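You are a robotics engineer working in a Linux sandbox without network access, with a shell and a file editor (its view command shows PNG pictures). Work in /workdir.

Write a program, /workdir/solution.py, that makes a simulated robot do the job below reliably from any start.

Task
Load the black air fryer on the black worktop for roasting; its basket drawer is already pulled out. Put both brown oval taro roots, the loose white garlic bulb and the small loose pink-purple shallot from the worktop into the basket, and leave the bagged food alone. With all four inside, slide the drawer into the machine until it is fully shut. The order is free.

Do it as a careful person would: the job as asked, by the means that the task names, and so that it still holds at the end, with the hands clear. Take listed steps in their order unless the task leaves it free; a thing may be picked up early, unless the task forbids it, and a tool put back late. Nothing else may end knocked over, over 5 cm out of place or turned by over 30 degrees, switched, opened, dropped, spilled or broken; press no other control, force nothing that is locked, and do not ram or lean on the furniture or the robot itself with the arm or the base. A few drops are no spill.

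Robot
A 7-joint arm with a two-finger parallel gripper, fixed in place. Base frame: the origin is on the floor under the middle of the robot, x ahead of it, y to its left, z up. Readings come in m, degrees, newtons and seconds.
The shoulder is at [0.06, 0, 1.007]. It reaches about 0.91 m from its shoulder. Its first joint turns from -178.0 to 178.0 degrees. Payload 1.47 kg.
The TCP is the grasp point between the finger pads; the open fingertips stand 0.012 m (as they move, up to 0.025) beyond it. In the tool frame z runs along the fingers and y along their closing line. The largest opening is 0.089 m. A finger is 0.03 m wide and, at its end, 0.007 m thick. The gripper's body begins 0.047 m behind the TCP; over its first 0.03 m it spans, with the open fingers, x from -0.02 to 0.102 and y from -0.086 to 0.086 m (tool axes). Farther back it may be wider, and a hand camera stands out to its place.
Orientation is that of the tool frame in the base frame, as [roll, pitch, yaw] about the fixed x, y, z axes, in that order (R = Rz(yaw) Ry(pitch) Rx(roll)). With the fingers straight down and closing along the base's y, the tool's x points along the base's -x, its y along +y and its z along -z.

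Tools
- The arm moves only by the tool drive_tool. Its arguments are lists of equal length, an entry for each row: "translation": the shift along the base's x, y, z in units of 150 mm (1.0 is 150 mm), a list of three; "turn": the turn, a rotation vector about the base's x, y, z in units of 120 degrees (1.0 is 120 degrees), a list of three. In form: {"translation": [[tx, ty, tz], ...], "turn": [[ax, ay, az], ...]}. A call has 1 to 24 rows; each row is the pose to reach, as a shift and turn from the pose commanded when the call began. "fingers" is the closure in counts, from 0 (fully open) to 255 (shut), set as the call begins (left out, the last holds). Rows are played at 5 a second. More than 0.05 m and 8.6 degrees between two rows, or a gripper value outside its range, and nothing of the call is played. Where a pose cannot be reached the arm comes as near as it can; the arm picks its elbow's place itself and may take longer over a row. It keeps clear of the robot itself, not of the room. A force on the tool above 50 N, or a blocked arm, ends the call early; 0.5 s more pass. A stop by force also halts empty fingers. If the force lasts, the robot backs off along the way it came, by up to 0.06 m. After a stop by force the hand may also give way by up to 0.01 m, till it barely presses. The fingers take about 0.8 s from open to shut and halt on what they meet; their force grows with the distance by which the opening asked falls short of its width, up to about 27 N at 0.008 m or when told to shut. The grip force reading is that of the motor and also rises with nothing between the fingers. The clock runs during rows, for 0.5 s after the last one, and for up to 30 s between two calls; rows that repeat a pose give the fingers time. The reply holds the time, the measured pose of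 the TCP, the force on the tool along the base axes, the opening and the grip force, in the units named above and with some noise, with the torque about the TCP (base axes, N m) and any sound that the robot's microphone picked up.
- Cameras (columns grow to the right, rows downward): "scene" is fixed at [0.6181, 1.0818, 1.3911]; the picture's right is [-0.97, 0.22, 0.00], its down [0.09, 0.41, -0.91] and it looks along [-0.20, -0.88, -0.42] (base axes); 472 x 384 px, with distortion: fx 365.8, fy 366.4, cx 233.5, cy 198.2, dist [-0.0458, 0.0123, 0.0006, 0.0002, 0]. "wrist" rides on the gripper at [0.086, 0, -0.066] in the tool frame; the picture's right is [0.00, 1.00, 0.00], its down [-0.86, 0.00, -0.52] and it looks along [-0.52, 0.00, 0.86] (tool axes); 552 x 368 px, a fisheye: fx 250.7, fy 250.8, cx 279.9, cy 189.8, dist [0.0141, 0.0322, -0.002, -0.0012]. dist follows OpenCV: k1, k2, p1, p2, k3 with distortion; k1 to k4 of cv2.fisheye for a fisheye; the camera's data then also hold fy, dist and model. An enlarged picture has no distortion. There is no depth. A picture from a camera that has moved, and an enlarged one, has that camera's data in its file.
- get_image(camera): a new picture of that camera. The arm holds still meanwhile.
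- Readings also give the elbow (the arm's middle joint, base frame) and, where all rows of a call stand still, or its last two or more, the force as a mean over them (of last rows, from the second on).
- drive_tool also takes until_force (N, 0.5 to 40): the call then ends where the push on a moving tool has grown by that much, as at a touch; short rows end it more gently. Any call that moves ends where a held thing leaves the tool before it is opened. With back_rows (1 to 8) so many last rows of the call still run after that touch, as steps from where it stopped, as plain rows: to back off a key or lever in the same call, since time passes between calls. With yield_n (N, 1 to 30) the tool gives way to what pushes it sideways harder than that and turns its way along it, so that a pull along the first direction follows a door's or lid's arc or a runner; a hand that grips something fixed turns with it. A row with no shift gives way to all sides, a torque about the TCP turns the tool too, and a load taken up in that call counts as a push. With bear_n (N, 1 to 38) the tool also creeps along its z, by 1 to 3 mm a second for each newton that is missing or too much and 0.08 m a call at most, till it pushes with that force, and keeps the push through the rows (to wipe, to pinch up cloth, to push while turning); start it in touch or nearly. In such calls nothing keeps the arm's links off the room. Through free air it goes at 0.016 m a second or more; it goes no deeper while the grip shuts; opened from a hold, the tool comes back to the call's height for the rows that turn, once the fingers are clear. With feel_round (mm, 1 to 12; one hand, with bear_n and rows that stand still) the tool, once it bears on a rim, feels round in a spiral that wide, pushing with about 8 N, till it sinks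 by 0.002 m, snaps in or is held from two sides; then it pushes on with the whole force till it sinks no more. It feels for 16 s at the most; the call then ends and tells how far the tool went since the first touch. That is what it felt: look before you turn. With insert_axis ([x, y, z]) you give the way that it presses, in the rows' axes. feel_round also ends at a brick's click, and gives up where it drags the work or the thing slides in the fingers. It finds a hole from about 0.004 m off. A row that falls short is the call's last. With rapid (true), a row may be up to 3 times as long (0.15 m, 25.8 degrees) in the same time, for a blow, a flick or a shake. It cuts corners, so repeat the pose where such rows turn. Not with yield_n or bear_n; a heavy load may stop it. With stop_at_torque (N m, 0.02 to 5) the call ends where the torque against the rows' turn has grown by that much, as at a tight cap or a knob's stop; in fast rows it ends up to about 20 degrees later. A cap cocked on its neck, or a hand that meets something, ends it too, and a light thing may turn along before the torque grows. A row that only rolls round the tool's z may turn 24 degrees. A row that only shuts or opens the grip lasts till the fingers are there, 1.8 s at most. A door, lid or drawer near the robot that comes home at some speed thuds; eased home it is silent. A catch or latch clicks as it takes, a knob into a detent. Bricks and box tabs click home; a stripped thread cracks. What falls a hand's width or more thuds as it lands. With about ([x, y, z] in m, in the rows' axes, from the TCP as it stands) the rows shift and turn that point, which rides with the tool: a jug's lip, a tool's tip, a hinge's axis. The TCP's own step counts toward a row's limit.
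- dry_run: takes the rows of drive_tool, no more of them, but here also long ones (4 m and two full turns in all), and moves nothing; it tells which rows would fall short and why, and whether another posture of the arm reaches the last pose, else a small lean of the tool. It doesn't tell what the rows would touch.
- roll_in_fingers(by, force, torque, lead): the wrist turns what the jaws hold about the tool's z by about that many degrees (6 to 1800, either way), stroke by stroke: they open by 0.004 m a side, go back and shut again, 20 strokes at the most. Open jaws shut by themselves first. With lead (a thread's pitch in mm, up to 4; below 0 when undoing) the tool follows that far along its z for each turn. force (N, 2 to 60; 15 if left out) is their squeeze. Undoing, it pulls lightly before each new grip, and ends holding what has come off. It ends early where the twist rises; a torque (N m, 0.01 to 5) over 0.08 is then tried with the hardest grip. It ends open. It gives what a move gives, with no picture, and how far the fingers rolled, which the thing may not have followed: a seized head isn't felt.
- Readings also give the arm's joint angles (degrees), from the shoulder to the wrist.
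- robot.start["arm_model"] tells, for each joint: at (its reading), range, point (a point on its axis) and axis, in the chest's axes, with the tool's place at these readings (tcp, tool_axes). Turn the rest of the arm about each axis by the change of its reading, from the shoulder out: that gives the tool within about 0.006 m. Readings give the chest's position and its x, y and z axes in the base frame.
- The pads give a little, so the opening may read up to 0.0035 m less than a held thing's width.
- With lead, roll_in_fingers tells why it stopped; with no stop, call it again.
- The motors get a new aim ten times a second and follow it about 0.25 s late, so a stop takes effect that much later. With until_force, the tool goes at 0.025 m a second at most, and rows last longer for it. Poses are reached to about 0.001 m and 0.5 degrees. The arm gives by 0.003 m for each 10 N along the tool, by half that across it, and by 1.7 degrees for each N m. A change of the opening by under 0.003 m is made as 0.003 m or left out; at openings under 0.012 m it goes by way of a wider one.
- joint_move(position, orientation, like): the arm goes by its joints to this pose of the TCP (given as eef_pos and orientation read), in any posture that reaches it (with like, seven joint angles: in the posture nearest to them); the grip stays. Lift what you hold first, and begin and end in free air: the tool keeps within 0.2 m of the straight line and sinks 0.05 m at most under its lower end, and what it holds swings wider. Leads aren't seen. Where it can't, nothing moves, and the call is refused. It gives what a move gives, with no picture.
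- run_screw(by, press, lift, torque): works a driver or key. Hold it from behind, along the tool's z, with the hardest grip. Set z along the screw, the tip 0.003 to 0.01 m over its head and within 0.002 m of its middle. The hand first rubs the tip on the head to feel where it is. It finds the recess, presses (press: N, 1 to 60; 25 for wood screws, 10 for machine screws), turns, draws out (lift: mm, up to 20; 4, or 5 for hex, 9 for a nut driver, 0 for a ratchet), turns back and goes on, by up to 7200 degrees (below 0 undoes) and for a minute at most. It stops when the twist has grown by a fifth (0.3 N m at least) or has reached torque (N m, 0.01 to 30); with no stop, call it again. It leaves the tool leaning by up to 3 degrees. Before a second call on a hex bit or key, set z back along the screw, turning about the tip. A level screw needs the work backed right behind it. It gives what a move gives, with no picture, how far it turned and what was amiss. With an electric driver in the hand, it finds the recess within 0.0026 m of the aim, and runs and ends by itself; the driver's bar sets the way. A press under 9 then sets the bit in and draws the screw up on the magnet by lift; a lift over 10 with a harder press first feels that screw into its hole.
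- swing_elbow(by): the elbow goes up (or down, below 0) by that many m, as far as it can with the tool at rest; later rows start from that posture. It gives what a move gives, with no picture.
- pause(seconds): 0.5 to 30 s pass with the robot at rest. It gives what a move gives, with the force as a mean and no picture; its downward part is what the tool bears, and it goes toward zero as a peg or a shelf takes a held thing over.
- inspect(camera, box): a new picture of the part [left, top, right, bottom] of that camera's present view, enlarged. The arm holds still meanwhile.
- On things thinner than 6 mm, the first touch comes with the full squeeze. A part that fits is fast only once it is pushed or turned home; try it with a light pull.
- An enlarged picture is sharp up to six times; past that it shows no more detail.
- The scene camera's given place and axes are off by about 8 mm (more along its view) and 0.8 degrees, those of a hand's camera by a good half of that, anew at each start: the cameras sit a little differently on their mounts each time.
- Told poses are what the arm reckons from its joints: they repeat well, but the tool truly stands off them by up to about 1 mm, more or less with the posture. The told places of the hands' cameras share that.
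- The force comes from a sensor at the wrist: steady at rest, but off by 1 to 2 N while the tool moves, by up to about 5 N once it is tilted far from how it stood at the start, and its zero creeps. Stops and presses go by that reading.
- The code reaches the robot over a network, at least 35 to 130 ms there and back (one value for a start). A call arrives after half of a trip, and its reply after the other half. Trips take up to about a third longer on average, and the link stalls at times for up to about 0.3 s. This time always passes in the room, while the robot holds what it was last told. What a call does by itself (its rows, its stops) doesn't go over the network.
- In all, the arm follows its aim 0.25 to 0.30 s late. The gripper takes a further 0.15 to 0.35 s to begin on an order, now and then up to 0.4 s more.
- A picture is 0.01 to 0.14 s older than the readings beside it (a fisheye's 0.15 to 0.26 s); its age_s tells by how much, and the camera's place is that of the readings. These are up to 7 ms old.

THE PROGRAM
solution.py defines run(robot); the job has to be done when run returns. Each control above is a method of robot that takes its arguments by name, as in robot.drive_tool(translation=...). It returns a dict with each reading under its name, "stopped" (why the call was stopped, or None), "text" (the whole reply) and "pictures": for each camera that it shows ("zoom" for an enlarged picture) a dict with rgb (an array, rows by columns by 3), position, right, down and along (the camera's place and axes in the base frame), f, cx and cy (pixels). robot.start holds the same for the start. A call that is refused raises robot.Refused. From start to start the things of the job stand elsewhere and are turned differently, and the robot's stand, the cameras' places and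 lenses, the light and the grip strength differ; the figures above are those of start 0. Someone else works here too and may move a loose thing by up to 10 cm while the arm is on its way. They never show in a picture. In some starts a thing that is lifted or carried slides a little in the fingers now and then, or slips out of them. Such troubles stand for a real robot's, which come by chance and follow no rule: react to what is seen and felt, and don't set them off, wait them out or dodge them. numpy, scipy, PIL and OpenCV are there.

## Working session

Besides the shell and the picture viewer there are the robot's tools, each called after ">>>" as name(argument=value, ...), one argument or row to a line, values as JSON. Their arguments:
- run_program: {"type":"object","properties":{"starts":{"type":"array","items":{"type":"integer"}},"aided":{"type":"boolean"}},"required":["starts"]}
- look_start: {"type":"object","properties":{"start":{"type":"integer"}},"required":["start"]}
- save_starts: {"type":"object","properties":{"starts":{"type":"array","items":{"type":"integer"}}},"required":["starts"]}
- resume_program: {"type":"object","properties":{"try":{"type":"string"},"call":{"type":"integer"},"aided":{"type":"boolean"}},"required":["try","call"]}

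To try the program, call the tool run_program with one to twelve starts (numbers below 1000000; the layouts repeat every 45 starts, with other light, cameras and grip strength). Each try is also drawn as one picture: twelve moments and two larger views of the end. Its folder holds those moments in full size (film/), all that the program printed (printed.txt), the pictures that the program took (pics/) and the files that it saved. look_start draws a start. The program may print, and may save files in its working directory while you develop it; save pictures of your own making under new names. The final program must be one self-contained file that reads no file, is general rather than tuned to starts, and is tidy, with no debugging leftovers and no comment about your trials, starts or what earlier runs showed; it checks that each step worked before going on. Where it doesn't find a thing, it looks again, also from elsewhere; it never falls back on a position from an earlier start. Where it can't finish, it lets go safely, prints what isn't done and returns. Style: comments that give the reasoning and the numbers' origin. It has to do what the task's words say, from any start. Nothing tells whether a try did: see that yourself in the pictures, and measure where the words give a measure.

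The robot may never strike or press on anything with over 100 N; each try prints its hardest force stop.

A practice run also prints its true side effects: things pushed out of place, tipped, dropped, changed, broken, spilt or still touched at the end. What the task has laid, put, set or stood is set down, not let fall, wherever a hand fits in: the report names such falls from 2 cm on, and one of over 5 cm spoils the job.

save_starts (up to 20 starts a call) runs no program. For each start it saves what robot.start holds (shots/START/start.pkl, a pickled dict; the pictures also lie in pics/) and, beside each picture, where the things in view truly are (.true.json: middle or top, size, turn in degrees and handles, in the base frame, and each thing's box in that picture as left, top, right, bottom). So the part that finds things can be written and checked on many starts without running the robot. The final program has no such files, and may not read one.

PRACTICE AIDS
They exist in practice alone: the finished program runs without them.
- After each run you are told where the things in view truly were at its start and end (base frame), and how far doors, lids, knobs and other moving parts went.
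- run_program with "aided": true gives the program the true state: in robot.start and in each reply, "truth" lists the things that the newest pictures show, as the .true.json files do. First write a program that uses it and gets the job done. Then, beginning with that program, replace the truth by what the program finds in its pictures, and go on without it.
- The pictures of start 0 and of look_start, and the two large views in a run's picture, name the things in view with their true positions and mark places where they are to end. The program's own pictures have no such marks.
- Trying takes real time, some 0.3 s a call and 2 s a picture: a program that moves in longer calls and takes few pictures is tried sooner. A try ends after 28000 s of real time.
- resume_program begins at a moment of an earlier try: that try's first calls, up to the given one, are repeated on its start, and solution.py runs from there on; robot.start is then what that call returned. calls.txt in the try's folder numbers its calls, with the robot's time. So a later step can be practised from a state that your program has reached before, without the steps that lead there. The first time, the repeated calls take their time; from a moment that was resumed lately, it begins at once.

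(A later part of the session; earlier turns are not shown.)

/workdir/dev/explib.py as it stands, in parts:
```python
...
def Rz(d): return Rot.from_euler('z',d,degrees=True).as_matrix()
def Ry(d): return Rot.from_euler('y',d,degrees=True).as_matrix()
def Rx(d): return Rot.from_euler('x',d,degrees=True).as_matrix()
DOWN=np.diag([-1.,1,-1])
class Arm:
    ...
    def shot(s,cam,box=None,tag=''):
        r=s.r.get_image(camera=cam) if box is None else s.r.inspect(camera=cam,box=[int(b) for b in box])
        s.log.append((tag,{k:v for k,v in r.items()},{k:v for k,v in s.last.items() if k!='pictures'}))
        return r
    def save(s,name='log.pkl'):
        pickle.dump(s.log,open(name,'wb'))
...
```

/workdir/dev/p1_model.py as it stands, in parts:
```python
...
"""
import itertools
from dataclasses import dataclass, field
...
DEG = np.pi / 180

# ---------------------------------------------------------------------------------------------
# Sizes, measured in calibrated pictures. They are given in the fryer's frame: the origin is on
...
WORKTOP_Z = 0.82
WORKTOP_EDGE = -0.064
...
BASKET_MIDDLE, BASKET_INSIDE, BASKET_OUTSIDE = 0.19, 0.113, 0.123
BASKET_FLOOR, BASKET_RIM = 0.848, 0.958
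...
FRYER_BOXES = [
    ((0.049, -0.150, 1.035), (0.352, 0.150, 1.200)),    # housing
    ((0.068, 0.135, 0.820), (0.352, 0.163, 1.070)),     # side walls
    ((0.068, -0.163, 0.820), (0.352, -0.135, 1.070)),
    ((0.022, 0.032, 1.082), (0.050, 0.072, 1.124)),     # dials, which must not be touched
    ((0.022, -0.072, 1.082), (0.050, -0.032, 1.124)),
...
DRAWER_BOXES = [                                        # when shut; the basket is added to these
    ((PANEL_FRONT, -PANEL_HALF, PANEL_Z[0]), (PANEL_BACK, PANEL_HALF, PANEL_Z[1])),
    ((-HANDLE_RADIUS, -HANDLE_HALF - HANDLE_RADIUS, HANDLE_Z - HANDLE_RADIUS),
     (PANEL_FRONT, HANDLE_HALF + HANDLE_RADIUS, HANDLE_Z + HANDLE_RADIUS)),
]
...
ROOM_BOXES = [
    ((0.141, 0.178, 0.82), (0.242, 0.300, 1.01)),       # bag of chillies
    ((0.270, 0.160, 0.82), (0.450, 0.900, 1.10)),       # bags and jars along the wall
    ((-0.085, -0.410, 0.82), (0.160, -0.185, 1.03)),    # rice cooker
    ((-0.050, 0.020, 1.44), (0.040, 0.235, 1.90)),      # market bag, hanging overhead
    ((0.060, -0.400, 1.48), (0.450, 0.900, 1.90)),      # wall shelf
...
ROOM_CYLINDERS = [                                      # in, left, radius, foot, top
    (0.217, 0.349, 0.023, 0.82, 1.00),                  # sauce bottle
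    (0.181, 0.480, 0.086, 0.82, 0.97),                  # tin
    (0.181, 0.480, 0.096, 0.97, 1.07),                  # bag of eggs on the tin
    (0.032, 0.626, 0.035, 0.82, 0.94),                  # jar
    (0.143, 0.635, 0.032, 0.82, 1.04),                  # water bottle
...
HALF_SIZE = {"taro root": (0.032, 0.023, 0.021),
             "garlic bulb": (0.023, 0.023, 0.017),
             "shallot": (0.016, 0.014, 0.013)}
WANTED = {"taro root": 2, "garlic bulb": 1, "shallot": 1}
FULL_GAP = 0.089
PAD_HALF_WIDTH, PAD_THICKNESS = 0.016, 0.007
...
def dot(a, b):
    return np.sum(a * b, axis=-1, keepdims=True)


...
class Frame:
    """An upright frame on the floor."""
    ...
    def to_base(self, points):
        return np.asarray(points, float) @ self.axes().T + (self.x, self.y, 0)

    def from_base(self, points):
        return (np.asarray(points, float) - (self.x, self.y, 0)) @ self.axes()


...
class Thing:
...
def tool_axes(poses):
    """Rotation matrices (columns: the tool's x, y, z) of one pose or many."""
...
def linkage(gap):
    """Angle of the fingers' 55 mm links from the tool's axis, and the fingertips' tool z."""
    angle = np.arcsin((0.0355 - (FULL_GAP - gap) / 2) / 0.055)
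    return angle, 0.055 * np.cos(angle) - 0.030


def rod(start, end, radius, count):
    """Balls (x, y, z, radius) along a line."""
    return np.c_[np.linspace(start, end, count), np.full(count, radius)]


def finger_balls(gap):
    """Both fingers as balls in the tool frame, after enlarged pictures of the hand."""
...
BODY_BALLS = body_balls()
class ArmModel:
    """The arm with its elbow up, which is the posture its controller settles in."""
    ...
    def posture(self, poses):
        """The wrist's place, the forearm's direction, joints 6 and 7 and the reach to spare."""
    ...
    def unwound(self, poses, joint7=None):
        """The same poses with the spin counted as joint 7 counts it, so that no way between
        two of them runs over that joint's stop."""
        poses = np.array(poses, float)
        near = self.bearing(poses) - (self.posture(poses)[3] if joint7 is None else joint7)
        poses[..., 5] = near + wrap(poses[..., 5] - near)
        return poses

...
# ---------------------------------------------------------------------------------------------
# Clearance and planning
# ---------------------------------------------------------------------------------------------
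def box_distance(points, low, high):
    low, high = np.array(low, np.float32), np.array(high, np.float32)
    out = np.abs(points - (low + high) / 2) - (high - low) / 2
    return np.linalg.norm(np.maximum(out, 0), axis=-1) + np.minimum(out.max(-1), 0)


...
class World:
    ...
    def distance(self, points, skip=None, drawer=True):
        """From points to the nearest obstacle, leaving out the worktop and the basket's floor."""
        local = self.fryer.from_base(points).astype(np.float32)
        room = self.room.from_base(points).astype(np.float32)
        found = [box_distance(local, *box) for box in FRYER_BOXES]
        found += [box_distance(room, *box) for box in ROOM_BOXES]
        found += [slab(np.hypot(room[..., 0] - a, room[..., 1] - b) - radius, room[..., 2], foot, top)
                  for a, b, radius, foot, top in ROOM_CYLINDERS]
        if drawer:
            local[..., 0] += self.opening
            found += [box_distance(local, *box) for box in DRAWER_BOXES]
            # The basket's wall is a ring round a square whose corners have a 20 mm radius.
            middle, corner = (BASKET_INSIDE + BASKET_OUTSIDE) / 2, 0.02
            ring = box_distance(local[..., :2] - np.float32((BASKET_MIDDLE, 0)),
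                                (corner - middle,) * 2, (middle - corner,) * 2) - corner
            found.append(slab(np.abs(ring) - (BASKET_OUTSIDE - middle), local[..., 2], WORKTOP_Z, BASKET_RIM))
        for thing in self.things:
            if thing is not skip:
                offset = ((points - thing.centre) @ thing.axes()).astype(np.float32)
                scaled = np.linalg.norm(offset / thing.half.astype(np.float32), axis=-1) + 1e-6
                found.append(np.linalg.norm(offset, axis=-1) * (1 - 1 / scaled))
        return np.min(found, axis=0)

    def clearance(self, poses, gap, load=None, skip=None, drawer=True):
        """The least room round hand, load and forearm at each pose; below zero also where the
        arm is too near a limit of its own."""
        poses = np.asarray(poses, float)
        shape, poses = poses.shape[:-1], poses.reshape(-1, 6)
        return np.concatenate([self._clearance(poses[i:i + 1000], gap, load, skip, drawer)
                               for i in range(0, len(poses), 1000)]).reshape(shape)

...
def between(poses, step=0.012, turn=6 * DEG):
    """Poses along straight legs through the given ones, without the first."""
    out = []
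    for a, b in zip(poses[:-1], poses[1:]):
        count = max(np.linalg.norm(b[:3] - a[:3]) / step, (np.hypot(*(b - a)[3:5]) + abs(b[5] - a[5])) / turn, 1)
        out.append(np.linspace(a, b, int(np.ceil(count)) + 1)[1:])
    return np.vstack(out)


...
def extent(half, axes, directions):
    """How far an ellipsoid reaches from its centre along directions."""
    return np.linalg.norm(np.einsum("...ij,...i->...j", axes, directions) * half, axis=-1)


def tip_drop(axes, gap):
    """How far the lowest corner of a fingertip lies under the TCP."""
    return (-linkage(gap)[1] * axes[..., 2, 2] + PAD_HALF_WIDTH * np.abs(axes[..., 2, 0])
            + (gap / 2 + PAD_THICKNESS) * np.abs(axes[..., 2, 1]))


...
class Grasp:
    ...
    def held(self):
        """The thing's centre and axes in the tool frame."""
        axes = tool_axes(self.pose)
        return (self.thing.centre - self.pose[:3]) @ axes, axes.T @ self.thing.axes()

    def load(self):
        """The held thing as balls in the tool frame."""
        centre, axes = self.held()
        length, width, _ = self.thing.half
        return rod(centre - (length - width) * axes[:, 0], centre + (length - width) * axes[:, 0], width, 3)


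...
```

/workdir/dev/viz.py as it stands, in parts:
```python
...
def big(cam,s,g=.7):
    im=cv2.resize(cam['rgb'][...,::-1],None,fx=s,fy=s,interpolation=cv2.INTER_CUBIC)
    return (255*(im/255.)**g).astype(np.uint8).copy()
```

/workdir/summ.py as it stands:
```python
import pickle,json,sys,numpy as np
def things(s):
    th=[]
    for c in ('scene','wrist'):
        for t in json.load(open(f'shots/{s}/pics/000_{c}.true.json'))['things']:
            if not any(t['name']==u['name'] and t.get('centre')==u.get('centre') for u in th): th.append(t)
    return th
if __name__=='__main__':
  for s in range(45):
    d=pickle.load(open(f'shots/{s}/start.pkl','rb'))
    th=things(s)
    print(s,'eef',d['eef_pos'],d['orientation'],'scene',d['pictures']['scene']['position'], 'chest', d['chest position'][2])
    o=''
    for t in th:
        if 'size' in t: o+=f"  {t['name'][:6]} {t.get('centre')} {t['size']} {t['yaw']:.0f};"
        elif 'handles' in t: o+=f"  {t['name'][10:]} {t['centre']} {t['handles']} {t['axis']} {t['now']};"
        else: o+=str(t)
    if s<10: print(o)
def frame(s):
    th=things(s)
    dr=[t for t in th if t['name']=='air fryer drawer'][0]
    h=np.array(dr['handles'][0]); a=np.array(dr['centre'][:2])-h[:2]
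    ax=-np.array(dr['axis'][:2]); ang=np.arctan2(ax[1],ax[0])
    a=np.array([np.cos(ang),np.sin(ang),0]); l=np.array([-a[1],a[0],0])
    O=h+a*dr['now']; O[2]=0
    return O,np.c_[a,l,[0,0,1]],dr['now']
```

```bash
cd /workdir; python3 - <<'E'
s=open('dev/p1_model.py').read()
i=s.index('def box_distance(')
head=s[:i]
open('dev/p1_model.py','w').write(head[:head.rindex('# ------',0,head.rindex('# Clearance and planning'))])
E
cat > dev/p2_plan.py <<'E'
# ---------------------------------------------------------------------------------------------
# Clearance and planning
# ---------------------------------------------------------------------------------------------
AMPLE = 0.016           # more room than this is no gain: sight and arm together err by about 3 mm
LEAST_ROOM = 0.002
TIP_ROOM = 0.003        # under the fingertips, which the arm places to 1 mm
CARRY_Z = 1.015         # a load hangs up to 0.04 under the TCP and has to clear the basket's rim


def beyond(*excess):
    """Signed distance to a prism, from how far a point lies outside it along each direction."""
    outside = np.sqrt(sum(np.maximum(e, 0) ** 2 for e in excess))
    return outside + np.minimum(functools.reduce(np.maximum, excess), 0)


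def box_distance(coords, low, high):
    return beyond(*(np.maximum(a - c, c - b) for c, a, b in zip(coords, low, high)))


def split(points):
    """x, y and z as arrays of their own, in single precision: the distances take a third the time."""
    return [np.ascontiguousarray(points[..., k], np.float32) for k in range(3)]


@dataclass
class World:
    arm: ArmModel
    fryer: Frame
    room: Frame
    opening: float
    things: list = field(default_factory=list)

    def in_basket(self, point):
        a, left, z = self.fryer.from_base(point)
        return bool(max(abs(a - BASKET_MIDDLE + self.opening), abs(left)) < BASKET_INSIDE and z > BASKET_FLOOR)

    def distance(self, points, skip=None, drawer=True):
        """From points to the nearest obstacle, leaving out the worktop and the basket's floor."""
        a, left, z = split(self.room.from_base(points))
        found = [box_distance((a, left, z), *box) for box in ROOM_BOXES]
        found += [beyond(np.hypot(a - at_a, left - at_left) - radius, np.maximum(foot - z, z - top))
                  for at_a, at_left, radius, foot, top in ROOM_CYLINDERS]
        a, left, z = split(self.fryer.from_base(points))
        found += [box_distance((a, left, z), *box) for box in FRYER_BOXES]
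        if drawer:
            a = a + np.float32(self.opening)
            found += [box_distance((a, left, z), *box) for box in DRAWER_BOXES]
            # The basket's wall is a ring round a square whose corners have a 20 mm radius.
            middle, corner = (BASKET_INSIDE + BASKET_OUTSIDE) / 2, 0.02
            ring = beyond(np.abs(a - BASKET_MIDDLE) - middle + corner, np.abs(left) - middle + corner) - corner
            found.append(beyond(np.abs(ring) - (BASKET_OUTSIDE - middle), z - BASKET_RIM))
        for thing in self.things:
            if thing is not skip:
                offset = split((points - thing.centre) @ thing.axes())
                scaled = np.sqrt(sum((c / h) ** 2 for c, h in zip(offset, HALF_SIZE[thing.kind]))) + 1e-6
                found.append(np.sqrt(sum(c ** 2 for c in offset)) * (1 - 1 / scaled))
        return functools.reduce(np.minimum, found)

    def clearance(self, poses, gap, load=None, skip=None, drawer=True):
        """The least room round hand, load and forearm at each pose; below zero also where the
        arm is too near a limit of its own."""
        shape, poses = poses.shape[:-1], poses.reshape(-1, 6)
        balls = np.vstack([BODY_BALLS, finger_balls(gap)] + ([] if load is None else [load]))
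        hand = poses[:, None, :3] + balls[:, :3] @ tool_axes(poses).transpose(0, 2, 1)
        wrist, forearm, joint6, joint7, spare = self.arm.posture(poses)
        links = wrist[:, None] - np.linspace(0, 0.3, 7)[:, None] * forearm[:, None]
        points, radii = np.hstack([hand, links]), np.r_[balls[:, 3], np.full(7, 0.06)]
        room = (self.distance(points, skip, drawer) - radii).min(1)
        # Only fingers and load may come down to the worktop. The robot's own column is 0.11 thick.
        body = hand[:, :len(BODY_BALLS)]
        above = (body[..., 2] - BODY_BALLS[:, 3]).min(1) - WORKTOP_Z
        column = np.linalg.norm(body[..., :2] - self.arm.shoulder[:2], axis=-1).min(1) - 0.11
        # Keep off the stretched and the folded elbow, the straight wrist and joint 7's stop (175).
        limits = np.min([spare - 0.012, 0.48 - spare, joint6 - 20 * DEG, 165 * DEG - np.abs(joint7)], axis=0)
        return np.min([room, above, column, np.where(limits < 0, limits, 1)], axis=0).reshape(shape)


def between(poses, step, turn):
    """Poses along straight legs through the given ones, without the first."""
    out = []
    for a, b in zip(poses[:-1], poses[1:]):
        change = b - a
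        count = max(np.linalg.norm(change[:3]) / step, (np.hypot(*change[3:5]) + abs(change[5])) / turn, 1)
        out.append(np.linspace(a, b, int(np.ceil(count)) + 1)[1:])
    return np.vstack(out)


def shifted(poses, by):
    out = np.array(poses, float)
    out[..., :3] += by
    return out


def leans(degrees, ways):
    """Upright, and each of these leans in so many directions."""
    bearings = np.arange(ways) * 2 * np.pi / ways
    return np.vstack([[0, 0]] + [d * DEG * np.c_[np.cos(bearings), np.sin(bearings)] for d in degrees])


def crossed(*tables):
    """Every row of each table beside every row of the others."""
    tables = [np.reshape(table, (len(table), -1)) for table in tables]
    index = np.indices([len(table) for table in tables]).reshape(len(tables), -1)
    return np.hstack([table[i] for table, i in zip(tables, index)])


def extent(half, axes, directions):
    """How far an ellipsoid reaches from its centre along directions."""
    return np.linalg.norm(np.einsum("...ij,...i->...j", axes, directions) * half, axis=-1)


def tip_drop(axes, gap):
    """How far the lowest corner of a fingertip lies under the TCP."""
    return (-linkage(gap)[1] * axes[..., 2, 2] + PAD_HALF_WIDTH * np.abs(axes[..., 2, 0])
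            + (gap / 2 + PAD_THICKNESS) * np.abs(axes[..., 2, 1]))


def search(choices, build, room_at, spread):
    """The choice with the best room less cost: first from a table, then from round its best.

    build(choices) gives the end poses, the poses from which a straight way leads there, and
    the costs, in metres of room that they are worth. room_at(poses, choices) gives the room.
    Returns the choice, its room and its score.
    """
    rng = np.random.default_rng(0)
    found = [(choices[0], -1.0, -np.inf)]
    for scale in (1.0, 0.6, 0.3, 0.0):
        ends, starts, costs = build(choices)
        order = np.argsort(costs)
        for batch in np.array_split(order, max(len(order) // 300, 1)):
            if AMPLE - costs[batch[0]] <= found[0][2]:
                break
            room = room_at(ends[batch], choices[batch])
            top = np.argsort(costs[batch] - np.minimum(room, AMPLE))[:16]
            batch = batch[top]
            way = np.linspace(ends[batch], starts[batch], 9)[1:]
            room = np.minimum(room[top], room_at(way, choices[batch]).min(0))
            found += zip(choices[batch], room, np.minimum(room, AMPLE) - costs[batch])
            found = sorted(found, key=lambda entry: -entry[2])[:6]
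        seeds = np.repeat([entry[0] for entry in found], 50, axis=0)
        choices = seeds + scale * np.array(spread) * rng.standard_normal(seeds.shape)
    return found[0]


@dataclass
class Grasp:
    thing: Thing
    pose: np.ndarray
    hover: np.ndarray
    width: float
    open_gap: float
    room: float
    score: float

    def held(self):
        """The thing's centre and axes in the tool frame."""
        axes = tool_axes(self.pose)
        return (self.thing.centre - self.pose[:3]) @ axes, axes.T @ self.thing.axes()

    def load(self):
        """The held thing as balls in the tool frame."""
        centre, axes = self.held()
        length, width, _ = self.thing.half
        return rod(centre - (length - width) * axes[:, 0], centre + (length - width) * axes[:, 0], width, 3)


def plan_grasp(world, thing):
    """The best way to take a thing, coming in along the fingers.

    A choice is the lean (2), the spin, and how far the pads stand aside of the thing's middle.
    """
    def widths(choices):
        axes = tool_axes(np.c_[np.zeros((len(choices), 3)), choices[:, :3]])
        width = 2 * extent(thing.half, thing.axes(), axes[..., 1])
        # About 10 mm a side for the fingers to pass, in steps so that choices share a hand shape.
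        return axes, width, np.minimum(np.ceil((width + 0.018) / 0.004) * 0.004, FULL_GAP)

    def build(choices):
        axes, width, open_gap = widths(choices)
        aside = np.clip(choices[:, 3], -0.008, 0.008)
        middle = thing.centre + aside[:, None] * axes[..., 0]
        # Go as deep as the worktop allows, up to 18 mm of pad beyond the thing's middle.
        drop = np.maximum(tip_drop(axes, width), tip_drop(axes, open_gap))
        tip = linkage(width)[1]
        bite = np.minimum(tip + (WORKTOP_Z + TIP_ROOM + drop - middle[:, 2]) / axes[:, 2, 2], 0.018)
        poses = world.arm.unwound(np.c_[middle - (tip - bite)[:, None] * axes[..., 2], choices[:, :3]])
        # Flat pads touch an ellipsoid at its outermost points, which must lie well on the pads.
        normal = axes[..., 1] @ thing.axes()
        touch = (normal * thing.half ** 2 / (width[:, None] / 2)) @ thing.axes().T
        off_side = np.abs(dot(touch, axes[..., 0]))[:, 0] + np.abs(aside)
        off_tip = bite - np.abs(dot(touch, axes[..., 2]))[:, 0]
        costs = (0.004 * np.hypot(choices[:, 0], choices[:, 1]) / (30 * DEG)
                 + 0.5 * np.maximum(width - 2 * thing.half[1], 0)
                 + 0.3 * off_side + 2 * np.maximum(off_side - 0.010, 0)
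                 + 1.0 * np.maximum(0.008 - off_tip, 0) + 5 * np.maximum(0.004 - off_tip, 0)
                 + 0.001 * np.abs(poses[:, 5] - world.fryer.yaw - 110 * DEG))
        return poses, shifted(poses, -0.07 * axes[..., 2]), costs

    def room_at(poses, choices):
        gaps = widths(choices)[2]
        room = np.empty(poses.shape[:-1])
        for gap in np.unique(gaps):
            room[..., gaps == gap] = world.clearance(poses[..., gaps == gap, :], gap, skip=thing)
        return room

    table = crossed(leans(range(8, 65, 8), 12), thing.heading + np.arange(24) * 15 * DEG, [0])
    choice, room, score = search(table, build, room_at, (5 * DEG, 5 * DEG, 7 * DEG, 0.004))
    poses, hovers, _ = build(choice[None])
    _, width, open_gap = widths(choice[None])
    return Grasp(thing, poses[0], hovers[0], width[0], open_gap[0], room, score)


@dataclass
class Placing:
    thing: Thing            # as it will lie
    pose: np.ndarray
    over: np.ndarray
    open_gap: float
    room: float


def plan_placing(world, grasp):
    """A free spot on the basket's floor and a straight way down to it for the held thing.

    A choice is the lean (2), the spin, the spot (2) and the slope of the way down (2).
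    """
    open_gap = grasp.width + 0.012
    centre, held_axes = grasp.held()
    half, load = grasp.thing.half, grasp.load()

    def build(choices):
        axes = tool_axes(np.c_[np.zeros((len(choices), 3)), choices[:, :3]])
        offset = axes @ centre
        resting = BASKET_FLOOR + extent(half, axes @ held_axes, np.array([0, 0, 1.0])) - offset[:, 2]
        height = np.maximum(resting, BASKET_FLOOR + TIP_ROOM + tip_drop(axes, open_gap))
        poses = np.c_[choices[:, 3:5] - offset[:, :2], height, choices[:, :3]]
        overs = shifted(poses, (CARRY_Z - height)[:, None] * np.c_[choices[:, 5:7], np.ones(len(choices))])
        poses, overs = world.arm.pose(world.fryer, poses), world.arm.pose(world.fryer, overs)
        # Filling the basket from its sides keeps the middle, where the hand has most room, for last.
        costs = (0.1 * np.maximum(0.075 - np.abs(choices[:, 4]), 0)
                 + 0.5 * (height + offset[:, 2] - BASKET_FLOOR - half[2])
                 + 0.002 * np.hypot(choices[:, 0], choices[:, 1]) / (24 * DEG)
                 + 0.002 * np.hypot(choices[:, 5], choices[:, 6])
                 + 0.001 * np.abs(poses[:, 5] - grasp.pose[5]))
        return poses, overs, costs

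    def room_at(poses, _):
        return world.clearance(poses, open_gap, load, skip=grasp.thing)

    spots = crossed(np.arange(0.13, 0.22, 0.02) - world.opening, np.linspace(-0.07, 0.07, 7))
    lying = world.fryer.to_base(np.c_[spots, np.full(len(spots), BASKET_FLOOR + half[2])])
    spots = spots[np.argsort(-np.minimum(world.distance(lying, skip=grasp.thing) - half[1], AMPLE),
                             kind="stable")[:24]]
    table = crossed(leans((10, 20), 8), np.r_[70:151:20, -70:-151:-20] * DEG, spots)
    table = np.c_[table, 0.5 * table[:, :2]]
    choice, room, _ = search(table, build, room_at, (4 * DEG, 4 * DEG, 8 * DEG, 0.008, 0.008, 0.06, 0.06))
    poses, overs, _ = build(choice[None])
    length_axis = tool_axes(poses[0]) @ held_axes[:, 0]
    thing = Thing(grasp.thing.kind, world.fryer.to_base((*choice[3:5], BASKET_FLOOR + half[2])),
                  np.arctan2(length_axis[1], length_axis[0]))
    return Placing(thing, poses[0], overs[0], open_gap, room)


def plan_route(world, start, goal, gap, load=None, skip=None):
    """A way between two poses in the open, with up to three corners; and its room.

    Short ways are preferred, and with a load those that stay over the worktop or the basket,
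    from where it can be fetched again should it slip.
    """
    def raised(pose, by_a, z):
        out = shifted(pose, by_a * world.fryer.axes()[:, 0])
        out[2] = max(out[2], z)
        return out

    ends = [[None] + [raised(pose, a, z) for a in (0, -0.04, -0.1) for z in (0, CARRY_Z, 1.09) if a or z > pose[2]]
            for pose in (start, goal)]
    middles = [None] + [np.r_[world.fryer.to_base(place), turn[3:]]
                        for place in ((-0.01, 0.28, CARRY_Z), (-0.04, 0.30, 1.07), (-0.18, 0.15, 1.10))
                        for turn in (goal, (start + goal) / 2, start)]
    routes = [[start] + [pose for pose in corners if pose is not None] + [goal]
              for corners in itertools.product(ends[0], middles, ends[1])]

    def leg_cost(a, b):
        length = np.linalg.norm(b[:3] - a[:3])
        along, left, _ = world.fryer.from_base(np.linspace(a[:3], b[:3], 8)).T
        exposed = np.clip((WORKTOP_EDGE + 0.06 - along) / 0.06, 0, 2) * (np.abs(left) > BASKET_INSIDE)
        return 0.0002 + length * (0.01 + (0 if load is None else 0.03 * exposed.mean()))

    legs = {}

    def leg_room(a, b):
        key = a.tobytes() + b.tobytes()
        if key not in legs:
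            legs[key] = world.clearance(between([a, b], 0.012, 6 * DEG), gap, load, skip).min()
        return legs[key]

    # No way can have more room than its ends have.
    wanted = min(0.025, world.clearance(np.array([start, goal]), gap, load, skip).min())
    best = (None, -1.0, -np.inf)
    for cost, index in sorted((sum(map(leg_cost, r[:-1], r[1:])), i) for i, r in enumerate(routes)):
        if wanted - cost <= best[2]:
            break
        room = min(map(leg_room, routes[index][:-1], routes[index][1:]))
        if min(room, wanted) - cost > best[2]:
            best = (routes[index][1:], room, min(room, wanted) - cost)
    return best[:2]


E
sed -i 's/^import itertools/import functools\nimport itertools/' dev/p1_model.py
cat > dev/common.py <<'E'
import sys,time,pickle,json; sys.path.insert(0,'/workdir/dev'); sys.path.insert(0,'/workdir')
import os,glob
os.chdir('/workdir')
src=''.join(open(f).read() for f in sorted(glob.glob('/workdir/dev/p[0-9]_*.py')))
open('/workdir/dev/sol.py','w').write(src)
from sol import *
from summ import things,frame
def world_of(s):
    d=pickle.load(open(f'/workdir/shots/{s}/start.pkl','rb'))
    O,F,now=frame(s); fr=Frame(O[0],O[1],np.arctan2(F[1,0],F[0,0]))
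    room=Frame(O[0],O[1],round(fr.yaw/(np.pi/4))*np.pi/4)
    th=[Thing(t['name'],np.array(t['centre']),t['yaw']*DEG) for t in things(s) if t['name'] in WANTED]
    return World(ArmModel(d),fr,room,0.2,th),d
E
cat > dev/tplan.py <<'E'
from common import *
for s in (map(int,sys.argv[1:]) if len(sys.argv)>1 else range(45)):
    w,d=world_of(s); t0=time.time(); o=''; cur=w.arm.pose(w.fryer,[-.1,.3,1.1,0,0,2.5])
    for k in range(4):
        g=max((plan_grasp(w,t) for t in w.things if not w.in_basket(t.centre)),key=lambda g:g.score)
        r0,m0=plan_route(w,cur,g.hover,g.open_gap)
        p=plan_placing(w,g)
        r1,m1=plan_route(w,g.hover,p.over,g.width,g.load(),g.thing)
        w.things.remove(g.thing); w.things.append(p.thing); cur=p.over
        q=w.fryer.from_base(p.thing.centre)
        o+=f"{g.thing.kind[0]} g{g.room*1000:.0f} ln{np.hypot(*g.pose[3:5])/DEG:.0f} sp{(g.pose[5]-w.fryer.yaw)/DEG:.0f} r{m0*1000:.0f},{m1*1000:.0f} p{p.room*1000:.0f}({q[0]*1000:.0f},{q[1]*1000:.0f}) sp{(p.pose[5]-w.fryer.yaw)/DEG:.0f}| "
    print(s,o,round(time.time()-t0,1),flush=True)
E
OMP_NUM_THREADS=1 python3 dev/tplan.py 0 3 5 9 15 18 25 26 31 34 36 40 41
```

```text
0 t g43 ln0 sp150 r44,24 p15(-28,-54) sp121| t g46 ln0 sp61 r17,19 p17(-10,59) sp-123| g g17 ln8 sp125 r19,8 p4(-67,71) sp130| s g35 ln7 sp40 r9,30 p13(-29,3) sp74|  2.8
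3 g g20 ln0 sp151 r28,19 p14(-25,-57) sp123| t g47 ln0 sp90 r10,24 p16(-25,65) sp-117| t g72 ln0 sp155 r19,21 p6(-45,1) sp116| s g2 ln11 sp89 r11,6 p4(19,45) sp157|  2.9
5 g g16 ln5 sp121 r19,22 p16(-23,-64) sp120| t g60 ln0 sp182 r21,24 p16(-25,65) sp-117| t g16 ln11 sp53 r15,15 p9(-26,-2) sp59| s g16 ln21 sp216 r20,5 p-1(26,-79) sp132|  3.2
9 g g16 ln4 sp143 r20,15 p13(-22,-61) sp120| t g16 ln19 sp83 r15,25 p16(-9,66) sp69| t g16 ln11 sp121 r20,17 p12(-22,-2) sp117| s g10 ln26 sp190 r21,14 p2(-69,77) sp122|  2.9
15 g g17 ln2 sp116 r17,17 p15(-20,-57) sp123| s g36 ln0 sp84 r23,20 p14(-24,73) sp84| t g26 ln14 sp156 r3,17 p13(-13,14) sp110| t g10 ln22 sp95 r19,4 p-3(-68,71) sp130|  2.8
18 t g54 ln0 sp92 r44,25 p14(-28,-54) sp121| g g17 ln1 sp128 r17,22 p13(-19,61) sp-118| s g29 ln5 sp202 r22,19 p16(-26,7) sp78| t g16 ln24 sp90 r10,9 p0(22,-76) sp127|  3.2
25 t g49 ln0 sp109 r44,24 p14(-29,-53) sp118| g g16 ln3 sp80 r17,17 p15(-17,66) sp-118| s g17 ln5 sp175 r18,19 p15(-24,10) sp70| t g16 ln23 sp224 r2,6 p1(20,-74) sp131|  3.0
26 g g17 ln5 sp138 r22,15 p13(-22,-61) sp120| t g56 ln0 sp97 r17,24 p16(-25,65) sp-117| t g26 ln8 sp133 r19,19 p12(-1,-0) sp101| s g9 ln20 sp94 r20,16 p5(-59,-32) sp119|  3.0
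31 s g43 ln0 sp110 r54,21 p17(-18,-67) sp119| g g16 ln8 sp132 r19,23 p16(-14,64) sp-120| t g24 ln12 sp137 r23,19 p16(-21,-4) sp115| t g16 ln19 sp104 r20,9 p5(-59,-63) sp39|  2.9
34 g g46 ln0 sp108 r50,21 p14(-24,-64) sp121| t g58 ln0 sp165 r21,24 p16(-25,65) sp-117| t g17 ln4 sp31 r16,13 p8(-38,-3) sp123| s g-10 ln10 sp128 r-10,-4 p7(18,49) sp152|  3.1
36 g g45 ln0 sp107 r50,21 p14(-24,-64) sp121| s g22 ln0 sp174 r21,22 p16(-17,67) sp71| t g16 ln10 sp111 r22,20 p14(-26,5) sp116| t g16 ln1 sp201 r17,8 p3(-67,70) sp130|  2.7
40 t g29 ln0 sp47 r44,20 p12(-28,-51) sp117| g g16 ln8 sp144 r23,19 p16(-15,65) sp-119| s g16 ln8 sp168 r17,18 p15(-20,11) sp89| t g16 ln25 sp86 r12,10 p2(-71,68) sp130|  3.0
41 t g52 ln4 sp163 r45,18 p14(-19,-60) sp115| g g22 ln14 sp180 r20,19 p16(-9,61) sp70| s g29 ln17 sp25 r19,16 p15(-26,3) sp90| t g17 ln16 sp46 r9,10 p5(-63,73) sp128|  2.9
```

```bash
cd /workdir; sed -i 's/np.arange(24) \* 15 \* DEG, \[0\])/np.arange(24) * 15 * DEG, (-0.007, 0, 0.007))/' dev/p2_plan.py; OMP_NUM_THREADS=1 python3 dev/tplan.py 3 9 15 26 34; cat > dev/tmap.py <<'E'
from common import *
for s in (36,41):
  w,d=world_of(s); t=w.things[0]; w.things=[]
  for gap,half in((.058,(.032,.023,.021)),(.04,(.016,.014,.013))):
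    load=rod((-(half[0]-half[1]),0,.005),(half[0]-half[1],0,.005),half[1],3)
    print('gap',gap)
    for a in np.arange(-.08,.061,.02):
        o=f'{a:5.2f} '
        for l in np.arange(-.08,.081,.02):
            def build(c):
                poses=np.c_[np.tile([a,l,.875],(len(c),1)),c[:,:3]]
                overs=shifted(poses,.14*np.c_[c[:,3:5],np.ones(len(c))])
                return w.arm.pose(w.fryer,poses),w.arm.pose(w.fryer,overs),0.002*np.hypot(c[:,0],c[:,1])/(24*DEG)
            T=crossed(leans((10,20,30),8),np.arange(-170,180,20)*DEG); T=np.c_[T,T[:,:2]*.7]
            c,r,_=search(T,build,lambda p,_:w.clearance(p,gap,load),(4*DEG,4*DEG,8*DEG,.08,.08))
            o+=f'{r*1000:3.0f}/{c[2]/DEG:4.0f}/{c[0]/DEG:3.0f},{c[1]/DEG:3.0f} '
        print(o)
  break
E
OMP_NUM_THREADS=1 python3 dev/tmap.py
```

```text
3 g g20 ln0 sp151 r28,19 p14(-25,-57) sp123| t g47 ln0 sp90 r10,24 p16(-25,65) sp-117| t g72 ln0 sp155 r19,21 p6(-45,1) sp116| s g2 ln10 sp90 r11,12 p9(22,-72) sp153|  3.4
9 g g16 ln4 sp143 r20,15 p13(-22,-61) sp120| t g16 ln18 sp82 r15,21 p16(-7,65) sp62| t g16 ln11 sp121 r23,17 p13(-17,-3) sp115| s g12 ln28 sp193 r20,9 p5(-75,76) sp128|  3.3
15 g g17 ln2 sp116 r17,17 p15(-20,-57) sp123| s g36 ln0 sp84 r23,20 p14(-24,73) sp84| t g26 ln14 sp156 r3,17 p13(-13,14) sp110| t g10 ln22 sp95 r19,4 p-3(-68,71) sp130|  3.0
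26 g g16 ln4 sp140 r19,19 p15(-19,-60) sp115| t g56 ln0 sp97 r19,24 p16(-25,65) sp-117| t g26 ln8 sp133 r19,14 p8(-44,-3) sp120| s g2 ln4 sp90 r13,9 p6(18,34) sp157|  3.6
34 g g46 ln0 sp108 r50,21 p14(-24,-64) sp121| t g58 ln0 sp165 r21,24 p16(-25,65) sp-117| t g17 ln4 sp31 r16,13 p8(-38,-3) sp123| s g-10 ln11 sp126 r-10,-4 p-1(-75,83) sp128|  3.5
gap 0.058
-0.08  -5/  53/ 18, 17   8/  28/ 12, 24   6/  19/ 12, 12   3/   8/ 12, -1   7/ -13/ 11,  5   7/  -7/ 13, -3   7/ -31/ 11, -7   6/ -31/ 11,-21  -5/ -52/ 17,-17 
-0.06   0/ -64/  9, 11  12/  40/  5, 29  13/  36/  4, 12   6/  36/  5, -5   4/  36/  5,  2   8/ -34/  5,  7  13/ -36/  4,-25  11/ -37/  3,-32   0/  63/  9,-10 
-0.04   1/  94/  0, -1  12/  55/ -1, 29   9/  53/ -1, -0  13/  43/  0,  1   8/ -53/  0, -0   5/ -30/ -7,  7  14/ -52/ -1, -0  12/ -54/ -3,-25   1/ -84/  1,  0 
-0.02   1/  86/ -1, -1  17/ 121/ -5, 11  16/ 118/ -8,  1  15/ 110/-10,  0   9/-110/ -7,  7  15/-124/ -3, -1  14/-121/ -4, -1  16/-121/-10,-11   1/ -84/ -0,  1 
 0.00   1/ -65/ -6,  9  13/ 112/-17, 12  13/  74/-10,  1  18/ 110/-20,  0  11/ 143/ -8, -2   8/-100/ -9, -1  14/-115/-13, -5   8/-116/-10,-11   1/ 104/ -8, -3 
 0.02   1/ 113/-15,  7  17/ 121/-21, 14  13/ 138/-15, 12  12/ 144/-17, -2  11/ 145/-16,  1  11/ 150/-20,  0   7/-117/-17, -1   6/-127/-13,-19  -0/  98/-11, -1 
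 0.04   1/ -68/-20, 10  11/  64/-24, 15  12/ 144/-22, 10   6/-180/-19,  5   5/-170/-18, -0   8/ 161/-21,  0   8/-109/-23,  2  -4/-140/-14,-18  -7/ 106/-19, -5 
 0.06  -7/  64/-28, 21   3/-153/-26, 24   4/ 167/-25, 16   0/-155/-26, 24   3/ 161/-28,  9   4/-161/-26,  9  -3/ 150/-24,  2 -14/ -62/-23, -1 -11/-181/-19,  7 
gap 0.04
-0.08  -2/-128/ 17, 17   9/  31/ 12, 22   5/  30/ 12,  6   5/  -6/ 13,  5   7/  -8/ 11,  8   8/  -7/ 13, -3   9/ -30/ 11, -3   8/ -29/ 11,-23  -2/ 129/ 16,-18 
-0.06   4/  65/  9, 10  12/  39/  4, 32  15/  38/  6, 30  11/  38/  5, -1  -1/ -39/  4, -1  11/ -37/  5,  0  13/ -41/  5, -2  14/ -41/  6,-27   4/  65/  8, -9 
-0.04  10/  90/  1, 19  14/ 115/ -1, 16  13/  62/ -0,  1  13/  64/  0, -0   1/  50/ -7, -7   5/ -30/ -7,  7  12/ -63/ -1, -0  16/-117/  1,-11   9/  87/  2, -8 
-0.02  13/ -89/ -6, 11  16/ 122/ -6, 10  14/  85/ -6,  2  18/ 110/-10,  0   9/-110/ -7,  7  18/-110/-10,  0  16/-113/ -6, -1  16/-118/ -5,-12  14/  89/ -7, -7 
 0.00  10/  88/-14, 21  16/ 128/-13, 14  19/ 116/-15,  2  16/ 135/ -9,  2  14/ 136/ -9, -2  12/-131/ -9, -0  16/ -72/-10, -3   6/ -54/-15, -9  14/  90/-12, -9 
 0.02  10/  86/-19, 22  13/ 130/-21, 21  13/  64/-16, 11  16/ 136/-17,  1  12/ 144/-17, -2  11/ 150/-20,  0  11/-113/-19, -3   6/-132/-14,-20  10/  92/-18, -5 
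 0.04   9/  85/-21, 22  16/ 127/-23, 15  11/ 150/-21, 10   6/-173/-21,  6   5/-170/-18, -0   5/ 162/-21, -1   1/-109/-23,  1  -2/  69/-26,  1  -4/  93/-19, -5 
 0.06  -4/  93/-33, 27   5/ 176/-24, 33   5/-174/-26, 16   4/ 189/-29, 11   2/-171/-26, 17   5/-174/-27,  4  -3/ 154/-27,  5 -13/  78/-26,  2 -10/-181/-20,  7 
```

```bash
cd /workdir; cat dev/explib.py > solution.py; cat >> solution.py <<'E'
def run(robot):
    A=Arm(robot)
    dr=[t for t in robot.start['truth'] if t['name']=='air fryer drawer'][0]
    h=np.array(dr['handles'][0]); ax=-np.array(dr['axis']); ang=np.degrees(np.arctan2(ax[1],ax[0])); F=Rz(ang)
    O=h+F[:,0]*dr['now']; O[2]=0; now=dr['now']
    def go(p,spin,lean=0,ll=0,**kw):
        r=A.go(O+F@np.array(p),F@Ry(-lean)@Rx(-ll)@Rz(spin-180)@DOWN,**kw); A.go(O+F@np.array(p)); A.shot('wrist',tag='v')
    go([-.15,0.1,1.12],150)
    go([-.05,0.3,1.08],150)
    go([0.0,0.33,1.05],90)
    go([0.05,0.33,1.07],20)
    go([0.09,0.28,1.07],-10,10)
    go([0.09,0.33,1.07],0,20)
    go([0.03,0.36,1.0],0,10)
    go([0.03,0.42,1.05],-60,10)
    go([-0.03,0.52,1.0],30,10)
    go([-0.03,0.26,1.0],90,0)
    A.save()
E
```

```text
(no output)
```

>>> run_program(
  starts=[40],
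  aided=true,
)

```text
start 40: the program ran to its end; ended at 31 s after 30 calls; force stops 0; side effects: none; picture: runs/007_start40/film.png
truly, at the start (base frame, m): taro root middle [0.468, 0.35, 0.841], turned 47.0 degrees; air fryer basket top [0.503, 0.09, 0.848], turned -90.0 degrees; taro root middle [0.485, 0.252, 0.841], turned -116.0 degrees; garlic bulb middle [0.56, 0.303, 0.837], turned 79.0 degrees; shallot middle [0.549, 0.499, 0.833], turned 120.0 degrees; air fryer drawer middle [0.421, 0.09, 0.911], slid to 0.1866 (shut 0.0, open 0.2); air fryer heat dial middle [0.537, 0.142, 1.103], turned to 0.0 degrees (shut 0.0, open 230.0); air fryer timer dial middle [0.537, 0.038, 1.103], turned to 0.0 degrees (shut 0.0, open 240.0); market bag middle [0.494, 0.217, 1.665], turned -90.0 degrees; air fryer middle [0.699, 0.09, 1.01], turned -90.0 degrees; bag of dried chillies middle [0.69, 0.329, 0.915], turned -90.0 degrees
truly, at the end (base frame, m): taro root middle [0.468, 0.35, 0.841], turned 47.0 degrees; taro root middle [0.485, 0.252, 0.841], turned -116.0 degrees; garlic bulb middle [0.56, 0.303, 0.837], turned 79.0 degrees; shallot middle [0.549, 0.499, 0.833], turned 120.0 degrees; air fryer drawer middle [0.421, 0.09, 0.911], slid to 0.1866 (shut 0.0, open 0.2); bag of dried chillies middle [0.69, 0.329, 0.915], turned -90.0 degrees; oyster sauce bottle middle [0.721, 0.441, 0.91], turned -83.0 degrees; bag of rice crackers middle [0.681, 0.57, 1.02], turned -80.0 degrees; candied fruit tin middle [0.68, 0.57, 0.895], turned -80.0 degrees; air fryer middle [0.699, 0.09, 1.01], turned -90.0 degrees; bag of dried herbs middle [0.846, 0.39, 0.95], turned -90.0 degrees; salt jar middle [0.53, 0.72, 0.875], turned -76.0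 degrees; water bottle middle [0.64, 0.73, 0.93], turned -79.0 degrees
truly, parts that move: air fryer drawer slides from 0 (shut) to 200 (open) mm: 186.6 at the start, 186.6 to 186.6 on the way, 186.6 at the end; air fryer heat dial turns from 0 (shut) to 230 (open) degrees: 0 at the start, 0 to 0 on the way, 0 at the end; air fryer timer dial turns from 0 (shut) to 240 (open) degrees: 0 at the start, 0 to 0 on the way, 0 at the end
 []
go [0.448 0.39  1.08 ] -> [0.4482, 0.3903, 1.0792] [179.9, -0.2, 149.9] [32.3, 15.5, 15.6, 79.6, -3.9, 85.4, -102.2] [0.0, -0.1, -0.1] 0.0888 None []
go [0.498 0.42  1.05 ] -> [0.4972, 0.4197, 1.0505] [179.9, -0.2, 90.1] [38.4, 27.8, 8.1, 66.2, -3.7, 86.0, -44.3] [-0.1, 0.0, 0.0] 0.0888 None []
go [0.498 0.42  1.05 ] -> [0.4977, 0.4199, 1.0501] [179.9, -0.2, 90.2] [38.4, 27.9, 8.1, 66.1, -3.7, 86.0, -44.4] [0.0, 0.0, 0.2] 0.0888 None []
go [0.548 0.42  1.07 ] -> [0.5478, 0.4201, 1.0698] [-179.6, 0.3, 19.9] [41.2, 46.9, -2.1, 31.0, 2.0, 102.3, 20.3] [-0.1, 0.1, 0.1] 0.0888 None []
go [0.548 0.42  1.07 ] -> [0.5476, 0.42, 1.0699] [-179.7, 0.3, 20.0] [41.2, 46.8, -2.1, 31.1, 2.0, 102.3, 20.2] [-0.1, 0.1, 0.0] 0.0888 None []
go [0.588 0.37  1.07 ] -> [0.5873, 0.3703, 1.0702] [-178.2, -9.7, -10.0] [43.2, 29.7, -9.4, 62.4, -1.0, 80.1, 45.3] [-0.1, 0.1, -0.1] 0.0888 None []
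go [0.588 0.37  1.07 ] -> [0.5877, 0.3693, 1.0703] [-178.3, -9.7, -9.9] [43.1, 29.6, -9.4, 62.5, -1.1, 80.1, 45.1] [-0.1, 0.1, 0.0] 0.0888 None []
go [0.588 0.42  1.07 ] -> [0.5869, 0.4205, 1.0699] [-180.0, -20.4, -0.4] [49.2, 29.2, -9.3, 66.4, -9.6, 69.6, 44.3] [0.0, 0.3, -0.5] 0.0888 None []
go [0.588 0.42  1.07 ] -> [0.5883, 0.4196, 1.0699] [-180.0, -20.4, -0.5] [49.0, 29.3, -9.3, 66.3, -9.6, 69.6, 44.2] [0.1, 0.3, -0.3] 0.0888 None []
go [0.528 0.45  1.   ] -> [0.5268, 0.4509, 0.9996] [180.0, -10.1, 0.3] [50.4, 30.0, -5.7, 73.1, -4.6, 70.0, 46.6] [0.2, 0.2, -0.2] 0.0888 None []
go [0.528 0.45  1.   ] -> [0.5285, 0.4498, 0.9996] [180.0, -10.1, 0.3] [50.2, 30.1, -5.7, 72.9, -4.5, 70.0, 46.5] [-0.1, 0.2, 0.0] 0.0888 None []
go [0.528 0.51  1.05 ] -> [0.527, 0.5092, 1.05] [-171.2, -4.7, -60.5] [52.9, 55.6, -13.2, 21.4, 3.9, 96.5, 106.9] [-0.1, 0.0, 0.0] 0.0888 None []
go [0.528 0.51  1.05 ] -> [0.527, 0.5091, 1.0502] [-171.3, -4.7, -60.5] [52.9, 55.5, -13.2, 21.5, 3.9, 96.5, 106.8] [-0.2, 0.0, 0.0] 0.0888 None []
go [0.468 0.61  1.   ] -> [0.527, 0.5091, 1.0502] [-171.3, -4.7, -60.5] [52.9, 55.5, -13.2, 21.5, 3.9, 96.5, 106.8] [-0.1, 0.1, -0.1] 0.0888 None []
go [0.468 0.61  1.   ] -> [0.5204, 0.5185, 1.0441] [-171.2, -4.7, -60.5] [54.1, 54.4, -12.3, 24.8, 2.8, 94.4, 108.0] [0.0, 0.4, -0.1] 0.0888 None []
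go [0.468 0.35  1.   ] -> [0.4673, 0.3506, 0.9997] [180.0, 0.2, 90.3] [32.1, 12.2, 9.7, 96.5, -2.3, 71.6, -47.9] [-0.1, 0.1, 0.2] 0.0888 None []
go [0.468 0.35  1.   ] -> [0.4676, 0.3494, 1.0002] [180.0, 0.2, 90.2] [32.1, 12.1, 9.6, 96.6, -2.3, 71.6, -48.0] [0.1, 0.1, 0.1] 0.0888 None []
```

```bash
cd /workdir; ls runs/007_start40/pics | grep png | tr '\n' ' '; python3 - <<'E'
import sys; sys.path.insert(0,'dev')
from viz import *
L=pickle.load(open('runs/007_start40/log.pkl','rb'))
for t,r,l in L:
    for th in r['truth']:
        if 'size' in th and th['name'] not in globals().setdefault('seen',set()): seen.add(th['name']); print(th['name'],th.get('centre'),th['size'],th['yaw'],th.get('foot_top_z'))
V=[r['pictures']['wrist'] for t,r,l in L]
O=np.array([.498,.09,0]); T=lambda p:p+O
ims=[]
for i in (2,3,4,5,6,9):
    c=V[i]; s=1; im=big(c,s,.7)
    ims.append(im)
cv2.imwrite('v/a.png',np.vstack([np.hstack(ims[:3]),np.hstack(ims[3:])]))
E
```

```text
000_scene.png 000_wrist.png 003_wrist.png 007_wrist.png 010_wrist.png 014_wrist.png 017_wrist.png 021_wrist.png 024_wrist.png 028_wrist.png 031_wrist.png 035_wrist.png taro root [0.468, 0.35, 0.841] [0.064, 0.046, 0.042] 47.0 [0.82, 0.862]
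air fryer basket None [0.22, 0.22] -90.0 None
garlic bulb [0.56, 0.303, 0.837] [0.046, 0.046, 0.034] 79.0 [0.82, 0.854]
shallot [0.549, 0.499, 0.833] [0.032, 0.028, 0.026] 120.0 [0.82, 0.846]
air fryer [0.699, 0.09, 1.01] [0.324, 0.303, 0.38] -90.0 [0.82, 1.2]
bag of dried chillies [0.69, 0.329, 0.915] [0.121, 0.101, 0.19] -90.0 [0.82, 1.01]
bag of rice crackers [0.681, 0.57, 1.02] [0.191, 0.159, 0.1] -80.0 [0.97, 1.07]
oyster sauce bottle [0.721, 0.441, 0.91] [0.054, 0.054, 0.18] -83.0 [0.82, 1.0]
candied fruit tin [0.68, 0.57, 0.895] [0.17, 0.17, 0.15] -80.0 [0.82, 0.97]
salt jar [0.53, 0.72, 0.875] [0.072, 0.072, 0.11] -76.0 [0.82, 0.93]
bag of dried herbs [0.846, 0.39, 0.95] [0.15, 0.13, 0.26] -90.0 [0.82, 1.08]
water bottle [0.64, 0.73, 0.93] [0.062, 0.062, 0.22] -79.0 [0.82, 1.04]
peanut jar [0.87, 0.57, 0.905] [0.104, 0.104, 0.17] -76.0 [0.82, 0.99]
spatula [0.715, 0.76, 0.968] [0.054, 0.012, 0.3] -90.0 [0.824, 1.111]
utensil pot [0.75, 0.76, 0.905] [0.11, 0.105, 0.17] -90.0 [0.82, 0.99]
```

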